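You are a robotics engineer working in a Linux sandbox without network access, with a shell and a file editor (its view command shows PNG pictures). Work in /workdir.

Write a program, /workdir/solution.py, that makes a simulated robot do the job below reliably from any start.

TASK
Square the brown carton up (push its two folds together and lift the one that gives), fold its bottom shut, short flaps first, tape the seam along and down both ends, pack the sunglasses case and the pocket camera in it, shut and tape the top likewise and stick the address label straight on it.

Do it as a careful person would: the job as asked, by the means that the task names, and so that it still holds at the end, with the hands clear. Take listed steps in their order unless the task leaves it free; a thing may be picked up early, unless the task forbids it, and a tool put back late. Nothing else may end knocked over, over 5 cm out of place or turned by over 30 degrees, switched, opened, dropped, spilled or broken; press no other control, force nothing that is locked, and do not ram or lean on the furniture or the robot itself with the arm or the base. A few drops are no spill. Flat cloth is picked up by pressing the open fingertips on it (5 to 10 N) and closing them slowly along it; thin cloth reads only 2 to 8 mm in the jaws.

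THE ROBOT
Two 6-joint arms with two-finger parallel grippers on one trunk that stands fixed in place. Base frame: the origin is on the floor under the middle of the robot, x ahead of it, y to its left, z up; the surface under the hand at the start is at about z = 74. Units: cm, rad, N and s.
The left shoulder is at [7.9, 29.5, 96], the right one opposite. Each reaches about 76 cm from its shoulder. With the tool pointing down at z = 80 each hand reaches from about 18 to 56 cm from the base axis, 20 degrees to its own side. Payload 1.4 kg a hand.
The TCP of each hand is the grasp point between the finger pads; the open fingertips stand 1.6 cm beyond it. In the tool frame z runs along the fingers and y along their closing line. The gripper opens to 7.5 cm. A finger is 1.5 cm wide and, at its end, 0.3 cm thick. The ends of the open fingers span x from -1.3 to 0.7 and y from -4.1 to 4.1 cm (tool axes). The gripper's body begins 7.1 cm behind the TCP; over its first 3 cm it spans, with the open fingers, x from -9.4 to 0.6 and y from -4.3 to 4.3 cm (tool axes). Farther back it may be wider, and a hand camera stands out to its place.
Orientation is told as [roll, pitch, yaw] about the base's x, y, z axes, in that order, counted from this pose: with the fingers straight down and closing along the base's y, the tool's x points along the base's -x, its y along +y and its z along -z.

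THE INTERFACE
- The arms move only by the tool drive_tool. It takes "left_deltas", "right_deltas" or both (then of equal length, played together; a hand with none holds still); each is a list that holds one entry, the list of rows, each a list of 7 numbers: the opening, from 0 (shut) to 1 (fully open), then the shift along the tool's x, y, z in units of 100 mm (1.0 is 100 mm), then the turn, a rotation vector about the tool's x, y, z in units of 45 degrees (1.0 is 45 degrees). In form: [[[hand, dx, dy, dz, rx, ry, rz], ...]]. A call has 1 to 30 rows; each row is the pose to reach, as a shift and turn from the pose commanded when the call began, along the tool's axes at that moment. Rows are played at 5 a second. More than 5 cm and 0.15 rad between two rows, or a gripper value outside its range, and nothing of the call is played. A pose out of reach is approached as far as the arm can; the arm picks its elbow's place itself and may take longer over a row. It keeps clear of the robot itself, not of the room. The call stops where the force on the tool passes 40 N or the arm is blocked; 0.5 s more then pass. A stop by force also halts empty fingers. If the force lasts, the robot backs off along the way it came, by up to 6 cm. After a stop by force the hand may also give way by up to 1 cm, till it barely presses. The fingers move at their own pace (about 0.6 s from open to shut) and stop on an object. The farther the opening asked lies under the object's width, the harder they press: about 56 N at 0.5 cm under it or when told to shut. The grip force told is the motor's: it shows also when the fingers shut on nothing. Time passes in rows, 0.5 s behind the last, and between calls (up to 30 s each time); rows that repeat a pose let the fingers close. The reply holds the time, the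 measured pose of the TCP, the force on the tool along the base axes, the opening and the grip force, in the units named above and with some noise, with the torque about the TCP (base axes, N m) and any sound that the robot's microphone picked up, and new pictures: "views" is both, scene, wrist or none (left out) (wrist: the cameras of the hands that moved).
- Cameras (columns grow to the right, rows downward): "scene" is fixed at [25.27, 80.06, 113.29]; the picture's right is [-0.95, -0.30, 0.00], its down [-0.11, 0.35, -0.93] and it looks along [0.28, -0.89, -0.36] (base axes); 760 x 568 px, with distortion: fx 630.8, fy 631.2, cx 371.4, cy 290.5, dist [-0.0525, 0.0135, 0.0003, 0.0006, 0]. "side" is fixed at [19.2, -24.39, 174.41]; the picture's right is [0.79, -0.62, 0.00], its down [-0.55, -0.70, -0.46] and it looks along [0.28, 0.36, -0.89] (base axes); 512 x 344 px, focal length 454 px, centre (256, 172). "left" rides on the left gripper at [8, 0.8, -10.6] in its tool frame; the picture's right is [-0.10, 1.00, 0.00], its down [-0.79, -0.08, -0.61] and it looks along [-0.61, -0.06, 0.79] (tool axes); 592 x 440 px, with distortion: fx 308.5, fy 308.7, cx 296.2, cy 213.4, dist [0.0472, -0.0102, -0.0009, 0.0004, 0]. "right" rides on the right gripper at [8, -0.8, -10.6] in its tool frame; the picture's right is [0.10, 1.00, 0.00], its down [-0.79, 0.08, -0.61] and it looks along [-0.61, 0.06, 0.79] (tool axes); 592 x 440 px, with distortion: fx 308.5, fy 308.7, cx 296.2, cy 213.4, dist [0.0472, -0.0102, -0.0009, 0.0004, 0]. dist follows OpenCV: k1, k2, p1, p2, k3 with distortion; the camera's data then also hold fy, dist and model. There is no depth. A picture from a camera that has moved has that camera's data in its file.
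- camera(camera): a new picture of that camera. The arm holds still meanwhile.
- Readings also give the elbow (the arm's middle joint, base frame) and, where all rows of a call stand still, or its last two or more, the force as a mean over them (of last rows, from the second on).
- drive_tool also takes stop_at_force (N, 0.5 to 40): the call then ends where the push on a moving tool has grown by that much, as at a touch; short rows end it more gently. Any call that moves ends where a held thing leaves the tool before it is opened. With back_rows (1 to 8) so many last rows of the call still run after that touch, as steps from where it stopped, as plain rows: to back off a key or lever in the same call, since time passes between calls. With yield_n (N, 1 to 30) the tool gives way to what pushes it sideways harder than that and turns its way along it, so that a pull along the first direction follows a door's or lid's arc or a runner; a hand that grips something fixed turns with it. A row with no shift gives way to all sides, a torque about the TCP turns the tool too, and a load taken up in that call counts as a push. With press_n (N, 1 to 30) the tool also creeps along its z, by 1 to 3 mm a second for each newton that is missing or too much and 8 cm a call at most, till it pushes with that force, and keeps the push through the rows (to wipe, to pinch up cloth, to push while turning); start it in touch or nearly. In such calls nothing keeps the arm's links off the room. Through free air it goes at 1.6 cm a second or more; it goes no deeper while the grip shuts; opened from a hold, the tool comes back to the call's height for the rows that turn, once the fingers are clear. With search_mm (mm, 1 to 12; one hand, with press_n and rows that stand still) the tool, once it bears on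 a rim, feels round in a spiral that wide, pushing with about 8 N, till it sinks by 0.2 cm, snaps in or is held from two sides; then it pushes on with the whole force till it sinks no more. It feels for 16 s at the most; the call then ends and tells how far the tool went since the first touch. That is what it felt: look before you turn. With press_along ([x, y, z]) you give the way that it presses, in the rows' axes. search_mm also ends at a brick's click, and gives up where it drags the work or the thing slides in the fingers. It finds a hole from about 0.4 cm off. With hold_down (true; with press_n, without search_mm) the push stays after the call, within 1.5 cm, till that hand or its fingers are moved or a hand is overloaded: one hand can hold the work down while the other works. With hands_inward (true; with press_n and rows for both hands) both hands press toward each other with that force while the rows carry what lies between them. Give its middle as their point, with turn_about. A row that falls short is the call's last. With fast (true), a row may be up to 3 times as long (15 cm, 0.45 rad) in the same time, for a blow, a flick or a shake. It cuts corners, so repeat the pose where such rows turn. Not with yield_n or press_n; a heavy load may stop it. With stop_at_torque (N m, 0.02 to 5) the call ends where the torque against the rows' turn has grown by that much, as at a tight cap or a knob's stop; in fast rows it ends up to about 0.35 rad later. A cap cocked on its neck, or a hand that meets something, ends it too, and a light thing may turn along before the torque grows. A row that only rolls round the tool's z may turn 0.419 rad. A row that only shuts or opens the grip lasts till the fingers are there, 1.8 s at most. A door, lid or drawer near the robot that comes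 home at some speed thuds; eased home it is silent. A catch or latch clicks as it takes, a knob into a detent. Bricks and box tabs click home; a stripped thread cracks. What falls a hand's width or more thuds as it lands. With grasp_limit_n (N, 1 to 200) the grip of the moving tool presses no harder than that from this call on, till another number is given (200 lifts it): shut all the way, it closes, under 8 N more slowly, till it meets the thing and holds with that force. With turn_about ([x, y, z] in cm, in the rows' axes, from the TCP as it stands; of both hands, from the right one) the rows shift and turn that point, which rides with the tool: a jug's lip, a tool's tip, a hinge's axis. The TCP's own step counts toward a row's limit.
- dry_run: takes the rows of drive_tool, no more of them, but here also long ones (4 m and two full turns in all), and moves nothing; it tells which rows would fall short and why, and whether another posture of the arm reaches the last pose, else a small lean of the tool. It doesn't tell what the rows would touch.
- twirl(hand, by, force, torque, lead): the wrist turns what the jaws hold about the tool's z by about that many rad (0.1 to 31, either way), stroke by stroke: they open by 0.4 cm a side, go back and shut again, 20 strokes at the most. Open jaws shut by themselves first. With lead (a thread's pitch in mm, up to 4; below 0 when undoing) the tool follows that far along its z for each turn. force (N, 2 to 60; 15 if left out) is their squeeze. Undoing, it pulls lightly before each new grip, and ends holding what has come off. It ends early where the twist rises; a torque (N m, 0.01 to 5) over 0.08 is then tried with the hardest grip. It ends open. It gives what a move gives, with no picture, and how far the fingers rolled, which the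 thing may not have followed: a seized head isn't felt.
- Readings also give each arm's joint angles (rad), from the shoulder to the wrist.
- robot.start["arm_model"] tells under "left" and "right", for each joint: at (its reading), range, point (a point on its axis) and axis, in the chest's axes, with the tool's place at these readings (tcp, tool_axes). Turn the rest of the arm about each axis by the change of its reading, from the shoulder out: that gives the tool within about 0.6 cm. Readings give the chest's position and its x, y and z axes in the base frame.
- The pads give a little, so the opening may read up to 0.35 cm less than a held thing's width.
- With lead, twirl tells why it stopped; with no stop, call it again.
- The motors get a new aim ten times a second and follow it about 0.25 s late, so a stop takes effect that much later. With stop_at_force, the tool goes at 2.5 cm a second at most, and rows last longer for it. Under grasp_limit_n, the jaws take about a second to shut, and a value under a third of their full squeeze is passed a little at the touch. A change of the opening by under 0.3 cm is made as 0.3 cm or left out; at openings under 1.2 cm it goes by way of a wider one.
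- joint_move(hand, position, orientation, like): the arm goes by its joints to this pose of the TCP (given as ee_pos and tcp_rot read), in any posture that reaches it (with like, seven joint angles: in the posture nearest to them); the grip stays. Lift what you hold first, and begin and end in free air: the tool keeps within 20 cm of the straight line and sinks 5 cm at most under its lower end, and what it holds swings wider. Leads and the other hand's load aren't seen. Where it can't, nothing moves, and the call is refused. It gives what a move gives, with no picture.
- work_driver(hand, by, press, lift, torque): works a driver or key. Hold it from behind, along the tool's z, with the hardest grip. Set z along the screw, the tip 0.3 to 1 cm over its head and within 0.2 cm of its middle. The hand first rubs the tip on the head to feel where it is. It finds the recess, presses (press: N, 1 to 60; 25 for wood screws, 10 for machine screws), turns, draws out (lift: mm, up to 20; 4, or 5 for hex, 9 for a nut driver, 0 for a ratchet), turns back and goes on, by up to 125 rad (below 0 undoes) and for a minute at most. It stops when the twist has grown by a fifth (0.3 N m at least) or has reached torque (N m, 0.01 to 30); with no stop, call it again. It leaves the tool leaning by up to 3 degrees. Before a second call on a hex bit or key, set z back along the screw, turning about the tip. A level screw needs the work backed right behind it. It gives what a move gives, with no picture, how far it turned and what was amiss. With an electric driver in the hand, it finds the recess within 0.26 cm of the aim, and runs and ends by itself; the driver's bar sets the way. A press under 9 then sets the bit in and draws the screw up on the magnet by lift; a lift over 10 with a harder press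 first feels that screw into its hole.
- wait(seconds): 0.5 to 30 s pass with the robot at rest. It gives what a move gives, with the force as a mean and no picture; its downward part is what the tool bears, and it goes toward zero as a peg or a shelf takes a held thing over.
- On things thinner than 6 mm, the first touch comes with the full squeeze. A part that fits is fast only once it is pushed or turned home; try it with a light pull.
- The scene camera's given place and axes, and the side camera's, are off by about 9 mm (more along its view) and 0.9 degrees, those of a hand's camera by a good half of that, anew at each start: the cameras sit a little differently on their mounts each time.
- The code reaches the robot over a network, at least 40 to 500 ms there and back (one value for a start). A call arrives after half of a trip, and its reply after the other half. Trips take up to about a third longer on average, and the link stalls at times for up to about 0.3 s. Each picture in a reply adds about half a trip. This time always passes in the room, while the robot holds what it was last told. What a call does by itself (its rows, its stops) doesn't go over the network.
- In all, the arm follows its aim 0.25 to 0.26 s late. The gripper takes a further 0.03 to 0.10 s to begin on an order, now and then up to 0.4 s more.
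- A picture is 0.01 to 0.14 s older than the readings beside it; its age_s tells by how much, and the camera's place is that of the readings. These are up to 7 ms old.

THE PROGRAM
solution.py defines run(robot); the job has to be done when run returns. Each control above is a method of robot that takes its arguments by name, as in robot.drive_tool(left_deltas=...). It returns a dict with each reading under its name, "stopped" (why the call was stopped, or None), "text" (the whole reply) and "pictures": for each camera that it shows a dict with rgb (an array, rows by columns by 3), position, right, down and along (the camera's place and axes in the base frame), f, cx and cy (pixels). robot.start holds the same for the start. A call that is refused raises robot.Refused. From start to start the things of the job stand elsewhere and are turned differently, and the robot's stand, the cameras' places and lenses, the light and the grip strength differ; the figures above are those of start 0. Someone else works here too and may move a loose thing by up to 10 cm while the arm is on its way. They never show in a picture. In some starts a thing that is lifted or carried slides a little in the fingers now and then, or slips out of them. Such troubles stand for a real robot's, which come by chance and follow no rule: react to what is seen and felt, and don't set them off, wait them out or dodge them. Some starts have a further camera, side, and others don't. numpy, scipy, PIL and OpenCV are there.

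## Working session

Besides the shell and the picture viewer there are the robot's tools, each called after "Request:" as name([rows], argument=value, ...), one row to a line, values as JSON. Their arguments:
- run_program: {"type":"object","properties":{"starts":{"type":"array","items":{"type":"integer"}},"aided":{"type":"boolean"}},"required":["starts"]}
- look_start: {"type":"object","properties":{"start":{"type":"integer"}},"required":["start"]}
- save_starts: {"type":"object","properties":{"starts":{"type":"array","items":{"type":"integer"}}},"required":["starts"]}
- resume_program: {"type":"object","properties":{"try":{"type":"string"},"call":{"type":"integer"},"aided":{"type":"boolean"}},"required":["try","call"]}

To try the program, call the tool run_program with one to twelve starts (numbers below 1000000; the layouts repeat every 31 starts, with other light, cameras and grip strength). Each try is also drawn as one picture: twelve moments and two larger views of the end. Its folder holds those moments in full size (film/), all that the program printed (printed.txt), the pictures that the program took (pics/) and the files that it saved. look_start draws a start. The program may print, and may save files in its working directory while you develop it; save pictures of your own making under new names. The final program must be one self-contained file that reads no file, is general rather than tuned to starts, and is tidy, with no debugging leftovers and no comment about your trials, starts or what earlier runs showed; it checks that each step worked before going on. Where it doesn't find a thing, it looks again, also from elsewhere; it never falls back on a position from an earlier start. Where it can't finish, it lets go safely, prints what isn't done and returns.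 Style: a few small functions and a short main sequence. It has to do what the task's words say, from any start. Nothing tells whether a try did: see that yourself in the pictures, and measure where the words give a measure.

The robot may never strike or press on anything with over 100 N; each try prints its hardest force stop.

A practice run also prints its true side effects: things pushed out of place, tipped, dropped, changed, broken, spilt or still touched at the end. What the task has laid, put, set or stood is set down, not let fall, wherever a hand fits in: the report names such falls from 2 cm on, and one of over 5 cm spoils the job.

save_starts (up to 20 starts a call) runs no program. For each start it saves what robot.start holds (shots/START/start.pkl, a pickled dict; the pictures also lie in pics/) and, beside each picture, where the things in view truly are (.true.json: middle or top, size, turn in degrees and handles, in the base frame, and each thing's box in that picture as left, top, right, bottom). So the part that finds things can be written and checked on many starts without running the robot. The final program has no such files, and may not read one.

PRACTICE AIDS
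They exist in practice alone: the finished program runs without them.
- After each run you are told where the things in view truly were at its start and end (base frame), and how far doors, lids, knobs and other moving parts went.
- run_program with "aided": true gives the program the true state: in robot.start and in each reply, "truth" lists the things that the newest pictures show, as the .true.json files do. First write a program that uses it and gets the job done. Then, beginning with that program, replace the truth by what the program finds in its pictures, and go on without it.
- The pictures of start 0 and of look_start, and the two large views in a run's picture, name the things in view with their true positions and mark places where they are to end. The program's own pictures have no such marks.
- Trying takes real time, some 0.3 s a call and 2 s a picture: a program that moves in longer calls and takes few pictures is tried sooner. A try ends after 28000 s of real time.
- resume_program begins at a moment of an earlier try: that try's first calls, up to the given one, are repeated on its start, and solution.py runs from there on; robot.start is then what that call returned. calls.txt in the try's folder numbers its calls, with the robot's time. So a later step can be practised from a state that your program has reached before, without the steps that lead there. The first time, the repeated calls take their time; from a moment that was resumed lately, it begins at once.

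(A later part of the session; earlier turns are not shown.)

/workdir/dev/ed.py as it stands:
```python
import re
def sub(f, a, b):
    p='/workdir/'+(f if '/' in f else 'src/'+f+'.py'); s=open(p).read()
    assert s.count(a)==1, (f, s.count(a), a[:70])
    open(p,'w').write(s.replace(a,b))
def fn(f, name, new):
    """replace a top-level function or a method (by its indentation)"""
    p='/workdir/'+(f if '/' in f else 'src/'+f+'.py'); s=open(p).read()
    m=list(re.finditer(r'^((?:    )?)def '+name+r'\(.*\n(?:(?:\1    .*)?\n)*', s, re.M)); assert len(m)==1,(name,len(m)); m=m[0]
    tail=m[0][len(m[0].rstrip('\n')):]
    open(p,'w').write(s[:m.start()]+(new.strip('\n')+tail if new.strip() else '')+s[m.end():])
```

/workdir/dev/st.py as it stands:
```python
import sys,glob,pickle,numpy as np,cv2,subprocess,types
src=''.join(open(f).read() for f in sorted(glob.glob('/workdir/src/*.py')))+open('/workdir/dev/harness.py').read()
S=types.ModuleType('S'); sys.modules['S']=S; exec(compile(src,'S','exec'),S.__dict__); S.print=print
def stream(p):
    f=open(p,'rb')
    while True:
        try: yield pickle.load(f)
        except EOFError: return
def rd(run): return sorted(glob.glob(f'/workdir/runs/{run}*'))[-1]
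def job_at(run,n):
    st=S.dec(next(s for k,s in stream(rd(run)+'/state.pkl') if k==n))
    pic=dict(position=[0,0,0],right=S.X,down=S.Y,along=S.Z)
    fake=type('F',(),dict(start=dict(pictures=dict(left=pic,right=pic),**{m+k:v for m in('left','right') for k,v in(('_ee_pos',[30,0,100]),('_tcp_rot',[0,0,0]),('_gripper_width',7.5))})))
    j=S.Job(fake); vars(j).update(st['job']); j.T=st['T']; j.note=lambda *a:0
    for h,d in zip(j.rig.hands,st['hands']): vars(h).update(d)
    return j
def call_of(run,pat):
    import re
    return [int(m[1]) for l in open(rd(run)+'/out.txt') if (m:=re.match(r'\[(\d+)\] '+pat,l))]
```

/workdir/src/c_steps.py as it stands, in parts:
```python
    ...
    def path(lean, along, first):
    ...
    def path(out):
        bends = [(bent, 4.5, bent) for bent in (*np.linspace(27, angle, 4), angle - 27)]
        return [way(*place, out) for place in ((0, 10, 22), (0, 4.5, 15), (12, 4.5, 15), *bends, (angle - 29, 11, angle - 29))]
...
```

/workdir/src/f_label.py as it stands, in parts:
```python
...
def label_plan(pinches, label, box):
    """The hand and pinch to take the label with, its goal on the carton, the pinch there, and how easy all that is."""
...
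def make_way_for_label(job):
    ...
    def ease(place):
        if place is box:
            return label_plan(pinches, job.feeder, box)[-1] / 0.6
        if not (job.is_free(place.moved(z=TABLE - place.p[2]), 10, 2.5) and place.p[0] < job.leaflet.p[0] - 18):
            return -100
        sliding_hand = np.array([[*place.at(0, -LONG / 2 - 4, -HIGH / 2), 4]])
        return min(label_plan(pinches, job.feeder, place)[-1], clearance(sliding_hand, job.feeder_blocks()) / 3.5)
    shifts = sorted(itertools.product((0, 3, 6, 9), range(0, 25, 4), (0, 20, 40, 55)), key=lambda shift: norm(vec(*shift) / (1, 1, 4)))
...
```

```bash
cd /workdir; python3 - <<'EOF'
import sys; sys.path.insert(0,'dev')
from ed import *
sub('f_label','return min(label_plan(pinches, job.feeder, place)[-1], clearance','return min(label_plan(pinches, job.feeder, place)[-1] / 1.1, clearance')
EOF
time OMP_NUM_THREADS=1 python3 tmp/f.py 2>&1 | grep -v -E '^L ?[0-9]+ \[.*\]0 l:' | grep -A1 '>' 
```

```text
    [38.2  3.6]-43>[44.2 11.6]12 l: th8.3 m44 c1.2 [ 0.3 -0.5 -0.8]-1.0 r: th1.4 m32 c0.9 [ 0.2  0.4 -0.9]-0.9
    plan right [-105.  -90.   15.   16.] [-105.  -90.   25.   10.] 1.2
--
    [38.   1.8]-39>[41.   9.8]-39 l: th5.1 m40 c1.1 [ 0.3 -0.5 -0.8]-0.8 r: th3.8 m16 c1.3 [ 0.3  0.5 -0.8]0.9
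    plan left [67.5 90.  25.  16. ] [67.5 90.  25.   0. ] 1.3
--
    [39.2 -0.7]-40>[42.2  3.3]0 l: th8.0 m42 c1.2 [ 0.3 -0.5 -0.8]-1.0 r: th3.0 m31 c1.1 [ 0.4  0.2 -0.9]-0.8
    plan right [-97.5 -90.   15.   16. ] [-97.5 -90.   25.   10. ] 1.2
--
    [37.8 -0.9]-40>[37.8  3.1]-40 l: th6.9 m46 c1.1 [ 0.3 -0.5 -0.8]-0.8 r: th6.7 m12 c1.2 [ 0.2  0.4 -0.9]0.9
    plan left [52.5 90.  15.  16. ] [52.5 90.  25.   0. ] 1.2
    [40.   1.7]-40>[40.  13.7]-40 l: th10.6 m40 c1.1 [ 0.3 -0.5 -0.8]-0.8 r: th3.8 m24 c1.2 [ 0.3  0.5 -0.8]0.5
    plan left [67.5 90.  15.   8. ] [67.5 90.  25.   0. ] 1.4
    [38.6 -0.7]-39>[41.6  3.3]-39 l: th4.1 m50 c1.2 [ 0.4 -0.6 -0.7]-0.7 r: th3.6 m18 c1.1 [ 0.3  0.5 -0.8]0.5
    plan left [60. 90. 25. 16.] [60. 90. 25.  0.] 1.3
    [39. -0.]-38>[42.  4.]-38 l: th3.5 m38 c1.3 [ 0.3 -0.3 -0.9]-0.7 r: th3.6 m20 c1.1 [ 0.3  0.5 -0.8]0.5
    plan left [82.5 90.  25.  16. ] [82.5 90.  25.  10. ] 1.1
--
L 0 [39.  8.]-42>[45. 12.]13 l: th7.8 m43 c1.2 [ 0.3 -0.5 -0.8]-1.0 r: th3.6 m33 c1.1 [ 0.4  0.2 -0.9]-0.8
    plan right [-105.  -90.   15.   16.] [-105.  -90.   25.   10.] 1.2
L 0 [38. 10.]-46>[44. 14.]9 l: th8.1 m40 c1.2 [ 0.3 -0.5 -0.8]-1.0 r: th2.8 m22 c0.9 [ 0.4  0.7 -0.6]-0.3
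    plan right [-105.  -90.   15.   16.] [-105.  -90.   25.   10.] 1.2
L 0 [40. 12.]-40>[43. 12.]15 l: th7.1 m41 c1.2 [ 0.3 -0.5 -0.8]-1.0 r: th4.0 m37 c1.1 [ 0.4  0.2 -0.9]-0.8
    plan right [-105.  -90.   15.   16.] [-105.  -90.   25.   10.] 1.2
L 9 [39. -1.]-42>[45.  3.]-2 l: th7.8 m41 c1.2 [ 0.3 -0.5 -0.8]-1.0 r: th2.9 m29 c1.1 [ 0.4  0.2 -0.9]-0.8
    plan right [-97.5 -90.   15.   16. ] [-97.5 -90.   25.   10. ] 1.2
real	0m35.818s
user	1m8.448s
sys	0m0.137s
```

```bash
cd /workdir; dev/final; cp solution.py tmp/solution_097.py; diff solution.py tmp/solution_096.py; python3 -c "import solution"
```

```text
unused in module {'weight'}
undefined set()
2059 lines; longest 165
1372c1372
<     start, blocks = job.find_upright().moved(z=-HIGH / 2), job.blocks()
---
>     start = job.find_upright().moved(z=-HIGH / 2)
1376,1382c1376,1378
<         balls = np.vstack([hand.balls(on_short_wall(hand, place, R, gap=2.8)) for place in places])
<         behind_tips = clearance(balls[balls[:, 3] > 0.9], blocks)
<         at_carton = min(hand.ease([on_short_wall(hand, place, R, gap=gap) for gap in (1.5, 2.8)], [(place, CARTON)]) for place in places[::4])
<         return min(at_carton, behind_tips / 3.5, clearance(balls, blocks) / 1.5)
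<     postures = [*itertools.product((60, 75, 90, 105), (35, 45, 55)), *itertools.product((60, 45, 30), (25, 35, 45))]
<     axes = {hand: [easiest([(hand, tool(-azimuth * hand.side, lean, roll)) for azimuth, lean in postures for roll in range(-90, 91, 30)], ease)[1]] * len(places)
<             for hand in job.rig.hands}
---
>         return min(hand.ease([on_short_wall(hand, place, R, gap=gap) for gap in (1.5, 2.8)], [(place, CARTON)]) for place in places[::4])
>     axes = {hand: [max((tool(-azimuth * hand.side, lean, roll) for azimuth in (60, 75, 90, 105) for lean in (35, 45, 55) for roll in range(-90, 91, 30)),
>                        key=lambda R: ease(hand, R))] * len(places) for hand in job.rig.hands}
1885,1887c1881
<         if place is box:
<             return label_plan(pinches, job.feeder, box)[-1] / 0.6
<         if not (job.is_free(place.moved(z=TABLE - place.p[2]), 10, 2.5) and place.p[0] < job.leaflet.p[0] - 18):
---
>         if place is not box and not (job.is_free(place.moved(z=TABLE - place.p[2]), 10, 2.5) and place.p[0] < job.leaflet.p[0] - 18):
1889,1891c1883,1884
<         sliding_hand = np.array([[*place.at(0, -LONG / 2 - 4, -HIGH / 2), 4]])
<         return min(label_plan(pinches, job.feeder, place)[-1] / 1.1, clearance(sliding_hand, job.feeder_blocks()) / 3.5)
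<     shifts = sorted(itertools.product((0, 3, 6, 9), range(0, 25, 4), (0, 20, 40, 55)), key=lambda shift: norm(vec(*shift) / (1, 1, 4)))
---
>         return label_plan(pinches, job.feeder, place)[-1] / (0.6 if place is box else 1)
>     shifts = sorted(itertools.product((0, 3, 6, 9), range(0, 25, 4), (0, 20, 40)), key=lambda shift: norm(vec(*shift) / (1, 1, 4)))
```

Request:
run_program(starts=[279,310,288,284,270,271,272,273,275,276,277,278])

```text
start 279: the program ran to its end; ended at 1433 s after 714 calls; force stops 0; side effects: none; picture: runs/097_start279/film.png
truly, at the start (base frame, cm): brown carton middle [47.4, 25.4, 74.2], turned -90.0 degrees; sunglasses case middle [64.2, -14.2, 77.1], turned 96.0 degrees; brown carton inside top [42.9, 25.4, 81.3], turned -90.0 degrees; pocket camera middle [72.4, -13.2, 76.9], turned 96.0 degrees; address label middle [52.5, -15.5, 82.7], turned 96.0 degrees; brown carton front bottom flap middle [38.7, 25.4, 74.2], turned to 0.0 degrees (shut 90.0, open 0.0); brown carton left bottom flap middle [39.1, 28.5, 74.8], turned to 0.0 degrees (shut 90.0, open 0.0); brown carton back bottom flap middle [38.7, 11.5, 75.1], turned to 0.0 degrees (shut 90.0, open 0.0); brown carton right bottom flap middle [39.1, 8.4, 74.4], turned to -0.0 degrees (shut 90.0, open 0.0); brown carton left wall middle [47.4, 28.4, 74.8], turned to 2.0 degrees (shut 90.0, open 0.0); brown carton back wall middle [47.4, 11.4, 75.1], turned to 178.0 degrees (shut 90.0, open 0.0); brown carton left top flap middle [55.6, 28.4, 74.8], turned to 0.0 degrees (shut 90.0, open 0.0); brown carton front top flap middle [56.0, 25.4, 74.2], turned to 0.0 degrees (shut 90.0, open 0.0); brown carton back top flap middle [56.0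, 11.4, 75.1], turned to 0.0 degrees (shut 90.0, open 0.0); brown carton right top flap middle [55.6, 8.4, 74.4], turned to -0.0 degrees (shut 90.0, open 0.0); blue tape gun middle [51.2, 46.6, 78.1], turned 6.0 degrees
truly, at the end (base frame, cm): brown carton middle [46.4, 9.7, 79.2], turned -82.0 degrees; sunglasses case middle [67.1, 0.7, 76.6], turned 103.0 degrees; brown carton inside top [39.3, 8.7, 74.8], turned -82.0 degrees; pocket camera middle [72.4, -13.3, 76.9], turned 96.0 degrees; address label middle [52.4, -15.5, 82.7], turned 96.0 degrees; brown carton back top flap middle [32.3, 7.0, 87.9], turned to 0.0 degrees (shut 90.0, open 0.0); brown carton left top flap middle [37.9, 18.4, 87.5], turned to 1.1 degrees (shut 90.0, open 0.0); brown carton right top flap middle [40.8, -1.6, 87.5], turned to 1.1 degrees (shut 90.0, open 0.0); brown carton back wall middle [32.3, 7.0, 79.2], turned to 92.6 degrees (shut 90.0, open 0.0); brown carton front top flap middle [46.3, 9.7, 87.9], turned to 0.8 degrees (shut 90.0, open 0.0); brown carton left wall middle [37.8, 18.4, 79.2], turned to 87.4 degrees (shut 90.0, open 0.0); brown carton left bottom flap middle [38.5, 14.9, 74.6], turned to 89.8 degrees (shut 90.0, open 0.0); brown carton back bottom flap middle [35.8, 7.5, 74.2], turned to 90.1 degrees (shut 90.0, open 0.0); brown carton right wall middle [40.8, -1.7, 79.2], turned to 87.4 degrees (shut 90.0, open 0.0); label feeder middle [49.8, -15.8, 78.9], turned 96.0 degrees; brown carton front bottom flap middle [42.9, 9.2, 74.2], turned to 90.1 degrees (shut 90.0, open 0.0)
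truly, parts that move: brown carton front bottom flap turns from 90 (shut) to 0 (open) degrees: 0 at the start, -2.9 to 90.4 on the way, 90.1 at the end; brown carton left bottom flap turns from 90 (shut) to 0 (open) degrees: 0 at the start, 0 to 147.3 on the way, 89.8 at the end; brown carton back bottom flap turns from 90 (shut) to 0 (open) degrees: 0 at the start, -6 to 90.3 on the way, 90.1 at the end; brown carton right bottom flap turns from 90 (shut) to 0 (open) degrees: -0 at the start, -0 to 147.2 on the way, 89.8 at the end; brown carton left wall turns from 90 (shut) to 0 (open) degrees: 2 at the start, 2 to 135 on the way, 87.4 at the end; brown carton back wall turns from 90 (shut) to 0 (open) degrees: 178 at the start, 45 to 178 on the way, 92.6 at the end; brown carton left top flap turns from 90 (shut) to 0 (open) degrees: 0 at the start, 0 to 1.4 on the way, 1.1 at the end; brown carton front top flap turns from 90 (shut) to 0 (open) degrees: 0 at the start, -3 to 2.9 on the way, 0.8 at the end
pack_case: stopped in row 6 (right hand): the held thing left the tool; the commanded pose is now the measured one
pack_case: the hand does not get at the case
pack_case: stopped in row 3 (right hand): the arm was blocked (forearm on something outside); the commanded pose is now the measured one
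pack_case: stopped in row 6 (right hand): the arm was blocked (hand on something outside); the commanded pose is now the measured one
pack_case: stopped in row 3 (right hand): the arm was blocked (forearm on something outside); the commanded pose is now the measured one
pack_case: stopped in row 3 (right hand): the arm was blocked (hand on something outside); the commanded pose is now the measured one
Not done: fill carton, shut top, tape top, stick label

start 310: the program ran to its end; ended at 1376 s after 793 calls; force stops 0; side effects: none; picture: runs/097_start310/film.png
truly, at the start (base frame, cm): brown carton middle [47.4, 25.4, 74.2], turned -90.0 degrees; sunglasses case middle [64.2, -14.2, 77.1], turned 96.0 degrees; brown carton inside top [42.9, 25.4, 81.3], turned -90.0 degrees; pocket camera middle [72.4, -13.3, 76.9], turned 96.0 degrees; address label middle [52.4, -15.5, 82.7], turned 96.0 degrees; brown carton front bottom flap middle [38.7, 25.4, 74.2], turned to 0.0 degrees (shut 90.0, open 0.0); brown carton left bottom flap middle [39.1, 28.4, 74.8], turned to 0.0 degrees (shut 90.0, open 0.0); brown carton back bottom flap middle [38.7, 11.4, 75.1], turned to 0.0 degrees (shut 90.0, open 0.0); brown carton left wall middle [47.4, 28.4, 74.8], turned to 2.0 degrees (shut 90.0, open 0.0); brown carton right bottom flap middle [39.1, 8.4, 74.4], turned to -0.0 degrees (shut 90.0, open 0.0); brown carton back wall middle [47.4, 11.4, 75.1], turned to 178.0 degrees (shut 90.0, open 0.0); brown carton right wall middle [47.4, 8.4, 74.4], turned to 2.0 degrees (shut 90.0, open 0.0); brown carton left top flap middle [55.6, 28.4, 74.8], turned to 0.0 degrees (shut 90.0, open 0.0); brown carton front top flap middle [56.0, 25.4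, 74.2], turned to 0.0 degrees (shut 90.0, open 0.0); brown carton back top flap middle [56.0, 11.4, 75.1], turned to 0.0 degrees (shut 90.0, open 0.0); brown carton right top flap middle [55.6, 8.4, 74.4], turned to -0.0 degrees (shut 90.0, open 0.0)
truly, at the end (base frame, cm): brown carton middle [44.4, 9.1, 79.2], turned -51.0 degrees; sunglasses case middle [35.4, 2.5, 76.6], turned 126.0 degrees; brown carton inside top [38.8, 4.6, 74.8], turned -51.0 degrees; pocket camera middle [64.7, -18.7, 76.9], turned 96.0 degrees; address label middle [52.4, -15.5, 82.7], turned 96.0 degrees; brown carton left top flap middle [32.6, 12.3, 87.5], turned to 0.5 degrees (shut 90.0, open 0.0); brown carton back top flap middle [33.5, -0.3, 87.9], turned to -0.0 degrees (shut 90.0, open 0.0); brown carton front top flap middle [44.5, 9.1, 87.9], turned to -0.4 degrees (shut 90.0, open 0.0); brown carton left wall middle [32.6, 12.4, 79.2], turned to 87.9 degrees (shut 90.0, open 0.0); brown carton right top flap middle [45.5, -3.6, 87.5], turned to -1.5 degrees (shut 90.0, open 0.0); brown carton back wall middle [33.6, -0.3, 79.2], turned to 92.1 degrees (shut 90.0, open 0.0); brown carton left bottom flap middle [34.9, 9.7, 74.6], turned to 89.9 degrees (shut 90.0, open 0.0); brown carton right wall middle [45.4, -3.5, 79.2], turned to 87.9 degrees (shut 90.0, open 0.0); brown carton back bottom flap middle [36.3, 2.0, 74.2], turned to 90.2 degrees (shut 90.0, open 0.0); label feeder middle [49.8, -15.8, 78.9], turned 96.0 degrees; brown carton front bottom flap middle [41.7, 6.9, 74.2], turned to 90.2 degrees (shut 90.0, open 0.0)
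truly, parts that move: brown carton front bottom flap turns from 90 (shut) to 0 (open) degrees: 0 at the start, 0 to 90.3 on the way, 90.2 at the end; brown carton left bottom flap turns from 90 (shut) to 0 (open) degrees: 0 at the start, 0 to 147 on the way, 89.9 at the end; brown carton back bottom flap turns from 90 (shut) to 0 (open) degrees: 0 at the start, -5.8 to 90.3 on the way, 90.2 at the end; brown carton left wall turns from 90 (shut) to 0 (open) degrees: 2 at the start, 2 to 135 on the way, 87.9 at the end; brown carton right bottom flap turns from 90 (shut) to 0 (open) degrees: -0 at the start, -0 to 146.7 on the way, 89.9 at the end; brown carton back wall turns from 90 (shut) to 0 (open) degrees: 178 at the start, 45 to 178 on the way, 92.1 at the end; brown carton right wall turns from 90 (shut) to 0 (open) degrees: 2 at the start, 2 to 135 on the way, 87.9 at the end; brown carton left top flap turns from 90 (shut) to 0 (open) degrees: 0 at the start, 0 to 0.5 on the way, 0.5 at the end
pack_camera: the fingers did not get round the camera
pack_camera: the fingers did not get round the camera
pack_camera: the fingers did not get round the camera
pack_camera: the fingers did not get round the camera
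pack_camera: the fingers did not get round the camera
pack_camera: the fingers did not get round the camera
Not done: fill carton, shut top, tape top, stick label

start 288: the program ran to its end; ended at 1620 s after 982 calls; force stops 0; side effects: none; picture: runs/097_start288/film.png
truly, at the start (base frame, cm): brown carton middle [47.9, 15.0, 74.2], turned -85.0 degrees; sunglasses case middle [58.1, -26.8, 77.1], turned 82.0 degrees; brown carton inside top [43.5, 14.7, 81.3], turned -85.0 degrees; pocket camera middle [66.3, -27.9, 76.9], turned 82.0 degrees; address label middle [46.4, -25.2, 82.7], turned 82.0 degrees; brown carton front bottom flap middle [39.3, 14.3, 74.2], turned to 0.0 degrees (shut 90.0, open 0.0); brown carton left bottom flap middle [39.4, 17.3, 74.8], turned to 0.0 degrees (shut 90.0, open 0.0); brown carton back bottom flap middle [40.5, 0.4, 75.1], turned to 0.0 degrees (shut 90.0, open 0.0); brown carton right bottom flap middle [41.2, -2.6, 74.4], turned to -0.0 degrees (shut 90.0, open 0.0); brown carton left wall middle [47.7, 18.0, 74.8], turned to 2.0 degrees (shut 90.0, open 0.0); label feeder middle [43.8, -24.9, 78.9], turned 82.0 degrees; brown carton back wall middle [49.1, 1.1, 75.1], turned to 178.0 degrees (shut 90.0, open 0.0); brown carton right wall middle [49.4, -1.9, 74.4], turned to 2.0 degrees (shut 90.0, open 0.0); brown carton left top flap middle [55.9, 18.8, 74.8], turned to 0.0 degrees (shut 90.0, open 0.0); brown carton front top flap middle [56.5, 15.8, 74.2], turned to 0.0 degrees (shut 90.0, open 0.0); brown carton back top flap middle [57.7, 1.9, 75.1], turned to 0.0 degrees (shut 90.0, open 0.0)
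truly, at the end (base frame, cm): brown carton middle [46.9, 3.7, 79.2], turned -92.0 degrees; sunglasses case middle [35.9, 4.8, 76.6], turned 89.0 degrees; brown carton inside top [39.7, 4.0, 74.8], turned -92.0 degrees; pocket camera middle [43.6, 4.5, 76.4], turned 87.0 degrees; address label middle [37.4, 2.9, 84.5], turned -3.0 degrees; brown carton back top flap middle [36.1, 4.1, 84.3], turned to 90.3 degrees (shut 90.0, open 0.0); brown carton left top flap middle [40.0, 10.6, 83.9], turned to 89.9 degrees (shut 90.0, open 0.0); brown carton back wall middle [32.5, 4.2, 79.2], turned to 90.3 degrees (shut 90.0, open 0.0); brown carton right top flap middle [39.5, -2.7, 83.9], turned to 89.9 degrees (shut 90.0, open 0.0); brown carton front top flap middle [43.3, 3.9, 84.3], turned to 90.2 degrees (shut 90.0, open 0.0); brown carton left wall middle [40.1, 14.1, 79.2], turned to 89.7 degrees (shut 90.0, open 0.0); brown carton right wall middle [39.3, -6.2, 79.2], turned to 89.7 degrees (shut 90.0, open 0.0); label feeder middle [43.8, -24.9, 78.9], turned 82.0 degrees; brown carton left bottom flap middle [40.0, 10.6, 74.5], turned to 89.7 degrees (shut 90.0, open 0.0); brown carton back bottom flap middle [36.1, 4.1, 74.2], turned to 90.0 degrees (shut 90.0, open 0.0); brown carton front bottom flap middle [43.3, 3.9, 74.2], turned to 90.0 degrees (shut 90.0, open 0.0)
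truly, parts that move: brown carton front bottom flap turns from 90 (shut) to 0 (open) degrees: 0 at the start, 0 to 90.4 on the way, 90 at the end; brown carton left bottom flap turns from 90 (shut) to 0 (open) degrees: 0 at the start, 0 to 147.1 on the way, 89.7 at the end; brown carton back bottom flap turns from 90 (shut) to 0 (open) degrees: 0 at the start, -5.3 to 90.3 on the way, 90 at the end; brown carton right bottom flap turns from 90 (shut) to 0 (open) degrees: -0 at the start, -0 to 147.2 on the way, 89.7 at the end; brown carton left wall turns from 90 (shut) to 0 (open) degrees: 2 at the start, 2 to 135 on the way, 89.7 at the end; brown carton back wall turns from 90 (shut) to 0 (open) degrees: 178 at the start, 45 to 178 on the way, 90.3 at the end; brown carton right wall turns from 90 (shut) to 0 (open) degrees: 2 at the start, 2 to 135 on the way, 89.7 at the end; brown carton left top flap turns from 90 (shut) to 0 (open) degrees: 0 at the start, 0 to 138.2 on the way, 89.9 at the end
The carton is packed, taped and labelled.

start 284: the program ran to its end; ended at 1514 s after 972 calls; force stops 0; side effects: none; picture: runs/097_start284/film.png
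truly, at the start (base frame, cm): brown carton middle [46.1, 18.1, 74.2], turned -99.0 degrees; sunglasses case middle [48.9, -18.1, 77.1], turned 106.0 degrees; brown carton inside top [41.7, 18.8, 81.3], turned -99.0 degrees; pocket camera middle [56.9, -15.8, 76.9], turned 106.0 degrees; address label middle [37.6, -21.4, 82.7], turned 106.0 degrees; brown carton back bottom flap middle [35.5, 5.6, 75.1], turned to 0.0 degrees (shut 90.0, open 0.0); label feeder middle [35.1, -22.2, 78.9], turned 106.0 degrees; brown carton front bottom flap middle [37.6, 19.4, 74.2], turned to 0.0 degrees (shut 90.0, open 0.0); brown carton left bottom flap middle [38.4, 22.3, 74.8], turned to 0.0 degrees (shut 90.0, open 0.0); brown carton back wall middle [44.1, 4.3, 75.1], turned to 178.0 degrees (shut 90.0, open 0.0); brown carton right wall middle [43.6, 1.3, 74.4], turned to 2.0 degrees (shut 90.0, open 0.0); brown carton left wall middle [46.6, 21.1, 74.8], turned to 2.0 degrees (shut 90.0, open 0.0); lost property board middle [44.6, -19.4, 74.6], turned 106.0 degrees; brown carton back top flap middle [52.6, 3.0, 75.1], turned to 0.0 degrees (shut 90.0, open 0.0); brown carton right top flap middle [51.8, 0.1, 74.4], turned to -0.0 degrees (shut 90.0, open 0.0); brown carton front top flap middle [54.7, 16.8, 74.2], turned to 0.0 degrees (shut 90.0, open 0.0)
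truly, at the end (base frame, cm): brown carton middle [43.3, 4.8, 79.2], turned -131.0 degrees; sunglasses case middle [34.9, 12.3, 76.6], turned 49.0 degrees; brown carton inside top [37.8, 9.5, 74.8], turned -131.0 degrees; pocket camera middle [41.2, 7.7, 76.4], turned 48.0 degrees; address label middle [39.4, 8.5, 84.5], turned 140.0 degrees; brown carton back top flap middle [35.0, 11.8, 84.3], turned to 90.2 degrees (shut 90.0, open 0.0); brown carton right top flap middle [33.5, 4.5, 83.9], turned to 90.0 degrees (shut 90.0, open 0.0); brown carton back wall middle [32.3, 14.1, 79.2], turned to 90.3 degrees (shut 90.0, open 0.0); brown carton front top flap middle [40.5, 7.1, 84.3], turned to 90.3 degrees (shut 90.0, open 0.0); brown carton left top flap middle [42.1, 14.5, 83.9], turned to 90.0 degrees (shut 90.0, open 0.0); label feeder middle [35.1, -22.2, 78.9], turned 106.0 degrees; brown carton right wall middle [31.1, 1.8, 79.2], turned to 89.7 degrees (shut 90.0, open 0.0); brown carton back bottom flap middle [35.0, 11.8, 74.2], turned to 90.0 degrees (shut 90.0, open 0.0); brown carton left wall middle [44.4, 17.2, 79.2], turned to 89.7 degrees (shut 90.0, open 0.0); brown carton left bottom flap middle [42.1, 14.5, 74.5], turned to 89.7 degrees (shut 90.0, open 0.0); brown carton front bottom flap middle [40.5, 7.1, 74.2], turned to 90.0 degrees (shut 90.0, open 0.0)
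truly, parts that move: brown carton back bottom flap turns from 90 (shut) to 0 (open) degrees: 0 at the start, -7.7 to 90.3 on the way, 90 at the end; brown carton front bottom flap turns from 90 (shut) to 0 (open) degrees: 0 at the start, -1 to 90.4 on the way, 90 at the end; brown carton left bottom flap turns from 90 (shut) to 0 (open) degrees: 0 at the start, 0 to 147.7 on the way, 89.7 at the end; brown carton back wall turns from 90 (shut) to 0 (open) degrees: 178 at the start, 45 to 178 on the way, 90.3 at the end; brown carton right wall turns from 90 (shut) to 0 (open) degrees: 2 at the start, 2 to 135 on the way, 89.7 at the end; brown carton left wall turns from 90 (shut) to 0 (open) degrees: 2 at the start, 2 to 135 on the way, 89.7 at the end; brown carton back top flap turns from 90 (shut) to 0 (open) degrees: 0 at the start, -5.4 to 90.3 on the way, 90.2 at the end; brown carton right top flap turns from 90 (shut) to 0 (open) degrees: -0 at the start, -0.3 to 138.2 on the way, 90 at the end
The carton is packed, taped and labelled.

start 270: the program ran to its end; ended at 1909 s after 970 calls; force stops 0; side effects: none; picture: runs/097_start270/film.png
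truly, at the start (base frame, cm): brown carton middle [37.5, 17.0, 74.2], turned -109.0 degrees; sunglasses case middle [41.8, -22.9, 77.1], turned 114.0 degrees; brown carton inside top [33.3, 18.4, 81.3], turned -109.0 degrees; pocket camera middle [49.4, -19.5, 76.9], turned 114.0 degrees; address label middle [31.0, -27.6, 82.7], turned 114.0 degrees; brown carton back wall middle [33.0, 3.8, 75.1], turned to 178.0 degrees (shut 90.0, open 0.0); brown carton back bottom flap middle [24.9, 6.5, 75.1], turned to 0.0 degrees (shut 90.0, open 0.0); brown carton front bottom flap middle [29.3, 19.8, 74.2], turned to 0.0 degrees (shut 90.0, open 0.0); brown carton left bottom flap middle [30.6, 22.5, 74.8], turned to 0.0 degrees (shut 90.0, open 0.0); brown carton left wall middle [38.4, 19.9, 74.8], turned to 2.0 degrees (shut 90.0, open 0.0); brown carton right bottom flap middle [24.3, 3.5, 74.4], turned to -0.0 degrees (shut 90.0, open 0.0); label feeder middle [28.7, -28.7, 78.9], turned 114.0 degrees; brown carton back top flap middle [41.2, 1.0, 75.1], turned to 0.0 degrees (shut 90.0, open 0.0); brown carton front top flap middle [45.7, 14.3, 74.2], turned to 0.0 degrees (shut 90.0, open 0.0); brown carton left top flap middle [46.3, 17.3, 74.8], turned to 0.0 degrees (shut 90.0, open 0.0); brown carton right top flap middle [39.9, -1.7, 74.4], turned to -0.0 degrees (shut 90.0, open 0.0)
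truly, at the end (base frame, cm): brown carton middle [47.7, -1.5, 79.2], turned -130.0 degrees; sunglasses case middle [39.4, 6.1, 76.6], turned 52.0 degrees; brown carton inside top [42.2, 3.1, 74.8], turned -130.0 degrees; pocket camera middle [45.5, 1.7, 76.4], turned 49.0 degrees; address label middle [44.1, 2.0, 84.5], turned 136.0 degrees; brown carton back top flap middle [39.4, 5.4, 84.3], turned to 90.2 degrees (shut 90.0, open 0.0); brown carton right top flap middle [37.9, -1.9, 83.9], turned to 89.9 degrees (shut 90.0, open 0.0); label feeder middle [28.7, -28.7, 78.9], turned 114.0 degrees; brown carton back wall middle [36.7, 7.8, 79.2], turned to 90.2 degrees (shut 90.0, open 0.0); brown carton right wall middle [35.6, -4.6, 79.2], turned to 89.8 degrees (shut 90.0, open 0.0); brown carton left top flap middle [46.5, 8.2, 83.9], turned to 89.9 degrees (shut 90.0, open 0.0); brown carton front top flap middle [45.0, 0.8, 84.3], turned to 90.3 degrees (shut 90.0, open 0.0); lost property board middle [37.7, -24.7, 74.6], turned 114.0 degrees; brown carton back bottom flap middle [39.4, 5.4, 74.2], turned to 90.0 degrees (shut 90.0, open 0.0); brown carton left wall middle [48.8, 10.9, 79.2], turned to 89.8 degrees (shut 90.0, open 0.0); brown carton left bottom flap middle [46.5, 8.2, 74.5], turned to 89.7 degrees (shut 90.0, open 0.0)
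truly, parts that move: brown carton back wall turns from 90 (shut) to 0 (open) degrees: 178 at the start, 45 to 178 on the way, 90.2 at the end; brown carton back bottom flap turns from 90 (shut) to 0 (open) degrees: 0 at the start, -24.1 to 90.3 on the way, 90 at the end; brown carton front bottom flap turns from 90 (shut) to 0 (open) degrees: 0 at the start, -2.1 to 90.4 on the way, 90 at the end; brown carton left bottom flap turns from 90 (shut) to 0 (open) degrees: 0 at the start, 0 to 147.9 on the way, 89.7 at the end; brown carton left wall turns from 90 (shut) to 0 (open) degrees: 2 at the start, 2 to 135 on the way, 89.8 at the end; brown carton right bottom flap turns from 90 (shut) to 0 (open) degrees: -0 at the start, -0 to 148 on the way, 89.7 at the end; brown carton back top flap turns from 90 (shut) to 0 (open) degrees: 0 at the start, -2.2 to 90.3 on the way, 90.2 at the end; brown carton front top flap turns from 90 (shut) to 0 (open) degrees: 0 at the start, -2.9 to 90.3 on the way, 90.3 at the end
The carton is packed, taped and labelled.

start 271: the program ran to its end; ended at 1847 s after 1008 calls; force stops 0; side effects: none; picture: runs/097_start271/film.png
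truly, at the start (base frame, cm): brown carton middle [51.2, 27.0, 74.2], turned -80.0 degrees; sunglasses case middle [56.6, -16.9, 77.1], turned 104.0 degrees; brown carton inside top [46.8, 26.2, 81.3], turned -80.0 degrees; pocket camera middle [64.6, -14.9, 76.9], turned 104.0 degrees; address label middle [45.1, -19.8, 82.7], turned 104.0 degrees; brown carton front bottom flap middle [42.7, 25.4, 74.2], turned to 0.0 degrees (shut 90.0, open 0.0); brown carton left bottom flap middle [42.6, 28.5, 74.8], turned to 0.0 degrees (shut 90.0, open 0.0); brown carton back bottom flap middle [45.3, 11.7, 75.1], turned to 0.0 degrees (shut 90.0, open 0.0); brown carton right bottom flap middle [46.2, 8.8, 74.4], turned to -0.0 degrees (shut 90.0, open 0.0); label feeder middle [42.6, -20.5, 78.9], turned 104.0 degrees; brown carton left wall middle [50.7, 30.0, 74.8], turned to 2.0 degrees (shut 90.0, open 0.0); brown carton back wall middle [53.7, 13.2, 75.1], turned to 178.0 degrees (shut 90.0, open 0.0); brown carton right wall middle [54.3, 10.3, 74.4], turned to 2.0 degrees (shut 90.0, open 0.0); brown carton left top flap middle [58.8, 31.5, 74.8], turned to 0.0 degrees (shut 90.0, open 0.0); brown carton front top flap middle [59.7, 28.6, 74.2], turned to 0.0 degrees (shut 90.0, open 0.0); brown carton back top flap middle [62.2, 14.8, 75.1], turned to 0.0 degrees (shut 90.0, open 0.0)
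truly, at the end (base frame, cm): brown carton middle [47.5, 9.1, 79.2], turned -133.0 degrees; sunglasses case middle [38.2, 14.9, 76.6], turned 47.0 degrees; brown carton inside top [42.3, 14.0, 74.8], turned -133.0 degrees; pocket camera middle [45.8, 13.0, 76.4], turned 52.0 degrees; address label middle [43.9, 12.6, 84.5], turned 135.0 degrees; brown carton back top flap middle [39.5, 16.4, 84.3], turned to 90.2 degrees (shut 90.0, open 0.0); brown carton right top flap middle [37.6, 9.2, 83.9], turned to 89.9 degrees (shut 90.0, open 0.0); brown carton back wall middle [36.9, 18.8, 79.2], turned to 90.8 degrees (shut 90.0, open 0.0); brown carton right wall middle [35.2, 6.5, 79.2], turned to 89.2 degrees (shut 90.0, open 0.0); brown carton front top flap middle [44.9, 11.5, 84.3], turned to 90.2 degrees (shut 90.0, open 0.0); brown carton left top flap middle [46.8, 18.7, 83.9], turned to 89.9 degrees (shut 90.0, open 0.0); label feeder middle [42.6, -20.5, 78.9], turned 104.0 degrees; brown carton back bottom flap middle [39.5, 16.4, 74.2], turned to 90.0 degrees (shut 90.0, open 0.0); brown carton left wall middle [49.2, 21.3, 79.2], turned to 89.2 degrees (shut 90.0, open 0.0); brown carton front bottom flap middle [44.9, 11.5, 74.2], turned to 90.0 degrees (shut 90.0, open 0.0); brown carton left bottom flap middle [46.8, 18.7, 74.5], turned to 89.7 degrees (shut 90.0, open 0.0)
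truly, parts that move: brown carton front bottom flap turns from 90 (shut) to 0 (open) degrees: 0 at the start, 0 to 90.3 on the way, 90 at the end; brown carton left bottom flap turns from 90 (shut) to 0 (open) degrees: 0 at the start, 0 to 147.8 on the way, 89.7 at the end; brown carton back bottom flap turns from 90 (shut) to 0 (open) degrees: 0 at the start, -6.6 to 90.4 on the way, 90 at the end; brown carton right bottom flap turns from 90 (shut) to 0 (open) degrees: -0 at the start, -0 to 147.6 on the way, 89.7 at the end; brown carton left wall turns from 90 (shut) to 0 (open) degrees: 2 at the start, 2 to 135 on the way, 89.2 at the end; brown carton back wall turns from 90 (shut) to 0 (open) degrees: 178 at the start, 45 to 178 on the way, 90.8 at the end; brown carton right wall turns from 90 (shut) to 0 (open) degrees: 2 at the start, 2 to 135 on the way, 89.2 at the end; brown carton left top flap turns from 90 (shut) to 0 (open) degrees: 0 at the start, 0 to 147.8 on the way, 89.9 at the end
The carton is packed, taped and labelled.

start 272: the program ran to its end; ended at 1885 s after 1049 calls; force stops 1, the hardest at 40 N; side effects: none; picture: runs/097_start272/film.png
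truly, at the start (base frame, cm): sunglasses case middle [49.4, -22.3, 77.1], turned 116.0 degrees; brown carton inside top [36.3, 20.7, 81.3], turned -93.0 degrees; pocket camera middle [56.9, -18.6, 76.9], turned 116.0 degrees; address label middle [38.8, -27.5, 82.7], turned 116.0 degrees; label feeder middle [36.5, -28.7, 78.9], turned 116.0 degrees; brown carton back bottom flap middle [31.3, 6.9, 75.1], turned to 0.0 degrees (shut 90.0, open 0.0); brown carton right bottom flap middle [31.5, 3.9, 74.4], turned to -0.0 degrees (shut 90.0, open 0.0); brown carton front bottom flap middle [32.1, 20.9, 74.2], turned to 0.0 degrees (shut 90.0, open 0.0); brown carton back wall middle [39.9, 6.4, 75.1], turned to 178.0 degrees (shut 90.0, open 0.0); brown carton left bottom flap middle [32.7, 23.9, 74.8], turned to 0.0 degrees (shut 90.0, open 0.0); brown carton right wall middle [39.7, 3.4, 74.4], turned to 2.0 degrees (shut 90.0, open 0.0); brown carton left wall middle [40.9, 23.4, 74.8], turned to 2.0 degrees (shut 90.0, open 0.0); brown carton back top flap middle [48.5, 5.9, 75.1], turned to 0.0 degrees (shut 90.0, open 0.0); lost property board middle [45.4, -24.3, 74.6], turned 116.0 degrees; brown carton right top flap middle [47.9, 2.9, 74.4], turned to -0.0 degrees (shut 90.0, open 0.0); brown carton front top flap middle [49.3, 19.9, 74.2], turned to 0.0 degrees (shut 90.0, open 0.0)
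truly, at the end (base frame, cm): brown carton middle [44.5, -1.2, 79.2], turned -130.0 degrees; sunglasses case middle [36.3, 6.5, 76.6], turned 50.0 degrees; brown carton inside top [39.1, 3.4, 74.8], turned -130.0 degrees; pocket camera middle [42.3, 1.3, 76.4], turned 48.0 degrees; address label middle [37.3, 5.0, 84.5], turned 138.0 degrees; brown carton back top flap middle [36.2, 5.7, 84.3], turned to 90.2 degrees (shut 90.0, open 0.0); brown carton right top flap middle [34.7, -1.6, 83.9], turned to 89.9 degrees (shut 90.0, open 0.0); brown carton back wall middle [33.5, 8.0, 79.2], turned to 90.5 degrees (shut 90.0, open 0.0); brown carton right wall middle [32.4, -4.3, 79.2], turned to 89.5 degrees (shut 90.0, open 0.0); brown carton left top flap middle [43.3, 8.4, 83.9], turned to 89.9 degrees (shut 90.0, open 0.0); brown carton front top flap middle [41.8, 1.1, 84.3], turned to 90.2 degrees (shut 90.0, open 0.0); label feeder middle [36.5, -28.7, 78.9], turned 116.0 degrees; brown carton left wall middle [45.6, 11.2, 79.2], turned to 89.5 degrees (shut 90.0, open 0.0); brown carton back bottom flap middle [36.2, 5.7, 74.2], turned to 90.0 degrees (shut 90.0, open 0.0); brown carton left bottom flap middle [43.3, 8.4, 74.5], turned to 89.7 degrees (shut 90.0, open 0.0); lost property board middle [45.4, -24.3, 74.6], turned 116.0 degrees
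truly, parts that move: brown carton back bottom flap turns from 90 (shut) to 0 (open) degrees: 0 at the start, -15.5 to 90.3 on the way, 90 at the end; brown carton right bottom flap turns from 90 (shut) to 0 (open) degrees: -0 at the start, -0 to 149.6 on the way, 89.7 at the end; brown carton front bottom flap turns from 90 (shut) to 0 (open) degrees: 0 at the start, 0 to 90.4 on the way, 90 at the end; brown carton back wall turns from 90 (shut) to 0 (open) degrees: 178 at the start, 45 to 178 on the way, 90.5 at the end; brown carton left bottom flap turns from 90 (shut) to 0 (open) degrees: 0 at the start, 0 to 146.7 on the way, 89.7 at the end; brown carton right wall turns from 90 (shut) to 0 (open) degrees: 2 at the start, 2 to 135 on the way, 89.5 at the end; brown carton left wall turns from 90 (shut) to 0 (open) degrees: 2 at the start, 2 to 135 on the way, 89.5 at the end; brown carton back top flap turns from 90 (shut) to 0 (open) degrees: 0 at the start, -0.8 to 90.3 on the way, 90.2 at the end
square_up: stopped in row 6 (right hand): the force on the tool passed its limit at 40 N (the readings are from after the stop); the commanded pose is now the measured one
pack_camera: the fingers did not get round the camera
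The carton is packed, taped and labelled.

start 273: the program ran to its end; ended at 1510 s after 983 calls; force stops 0; side effects: none; picture: runs/097_start273/film.png
truly, at the start (base frame, cm): brown carton middle [42.3, 9.9, 74.2], turned -91.0 degrees; sunglasses case middle [52.4, -28.2, 77.1], turned 91.0 degrees; brown carton inside top [37.8, 10.0, 81.3], turned -91.0 degrees; pocket camera middle [60.7, -28.0, 76.9], turned 91.0 degrees; address label middle [40.6, -28.5, 82.7], turned 91.0 degrees; label feeder middle [38.0, -28.6, 78.9], turned 91.0 degrees; brown carton front bottom flap middle [33.7, 10.1, 74.2], turned to 0.0 degrees (shut 90.0, open 0.0); brown carton left bottom flap middle [34.1, 13.1, 74.8], turned to 0.0 degrees (shut 90.0, open 0.0); brown carton back bottom flap middle [33.4, -3.9, 75.1], turned to 0.0 degrees (shut 90.0, open 0.0); brown carton right bottom flap middle [33.7, -6.9, 74.4], turned to -0.0 degrees (shut 90.0, open 0.0); brown carton left wall middle [42.4, 12.9, 74.8], turned to 2.0 degrees (shut 90.0, open 0.0); brown carton back wall middle [42.0, -4.1, 75.1], turned to 178.0 degrees (shut 90.0, open 0.0); brown carton right wall middle [41.9, -7.1, 74.4], turned to 2.0 degrees (shut 90.0, open 0.0); lost property board middle [47.9, -28.3, 74.6], turned 91.0 degrees; brown carton left top flap middle [50.6, 12.7, 74.8], turned to 0.0 degrees (shut 90.0, open 0.0); brown carton front top flap middle [50.9, 9.7, 74.2], turned to 0.0 degrees (shut 90.0, open 0.0)
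truly, at the end (base frame, cm): brown carton middle [47.6, -1.2, 79.2], turned -131.0 degrees; sunglasses case middle [39.8, 6.5, 76.6], turned 51.0 degrees; brown carton inside top [42.1, 3.5, 74.8], turned -131.0 degrees; pocket camera middle [45.7, 1.9, 76.4], turned 47.0 degrees; address label middle [43.7, 2.9, 84.5], turned 140.0 degrees; brown carton back top flap middle [39.4, 5.9, 84.3], turned to 90.2 degrees (shut 90.0, open 0.0); brown carton right top flap middle [37.8, -1.5, 83.9], turned to 89.9 degrees (shut 90.0, open 0.0); brown carton back wall middle [36.7, 8.2, 79.2], turned to 90.3 degrees (shut 90.0, open 0.0); brown carton right wall middle [35.4, -4.2, 79.2], turned to 89.7 degrees (shut 90.0, open 0.0); brown carton left top flap middle [46.5, 8.5, 83.9], turned to 89.9 degrees (shut 90.0, open 0.0); label feeder middle [38.0, -28.6, 78.9], turned 91.0 degrees; brown carton front top flap middle [44.9, 1.1, 84.3], turned to 90.3 degrees (shut 90.0, open 0.0); brown carton left wall middle [48.8, 11.2, 79.2], turned to 89.7 degrees (shut 90.0, open 0.0); brown carton back bottom flap middle [39.4, 5.9, 74.2], turned to 90.0 degrees (shut 90.0, open 0.0); blue tape gun middle [42.6, 31.9, 78.1], turned -8.0 degrees; brown carton left bottom flap middle [46.5, 8.5, 74.5], turned to 89.7 degrees (shut 90.0, open 0.0)
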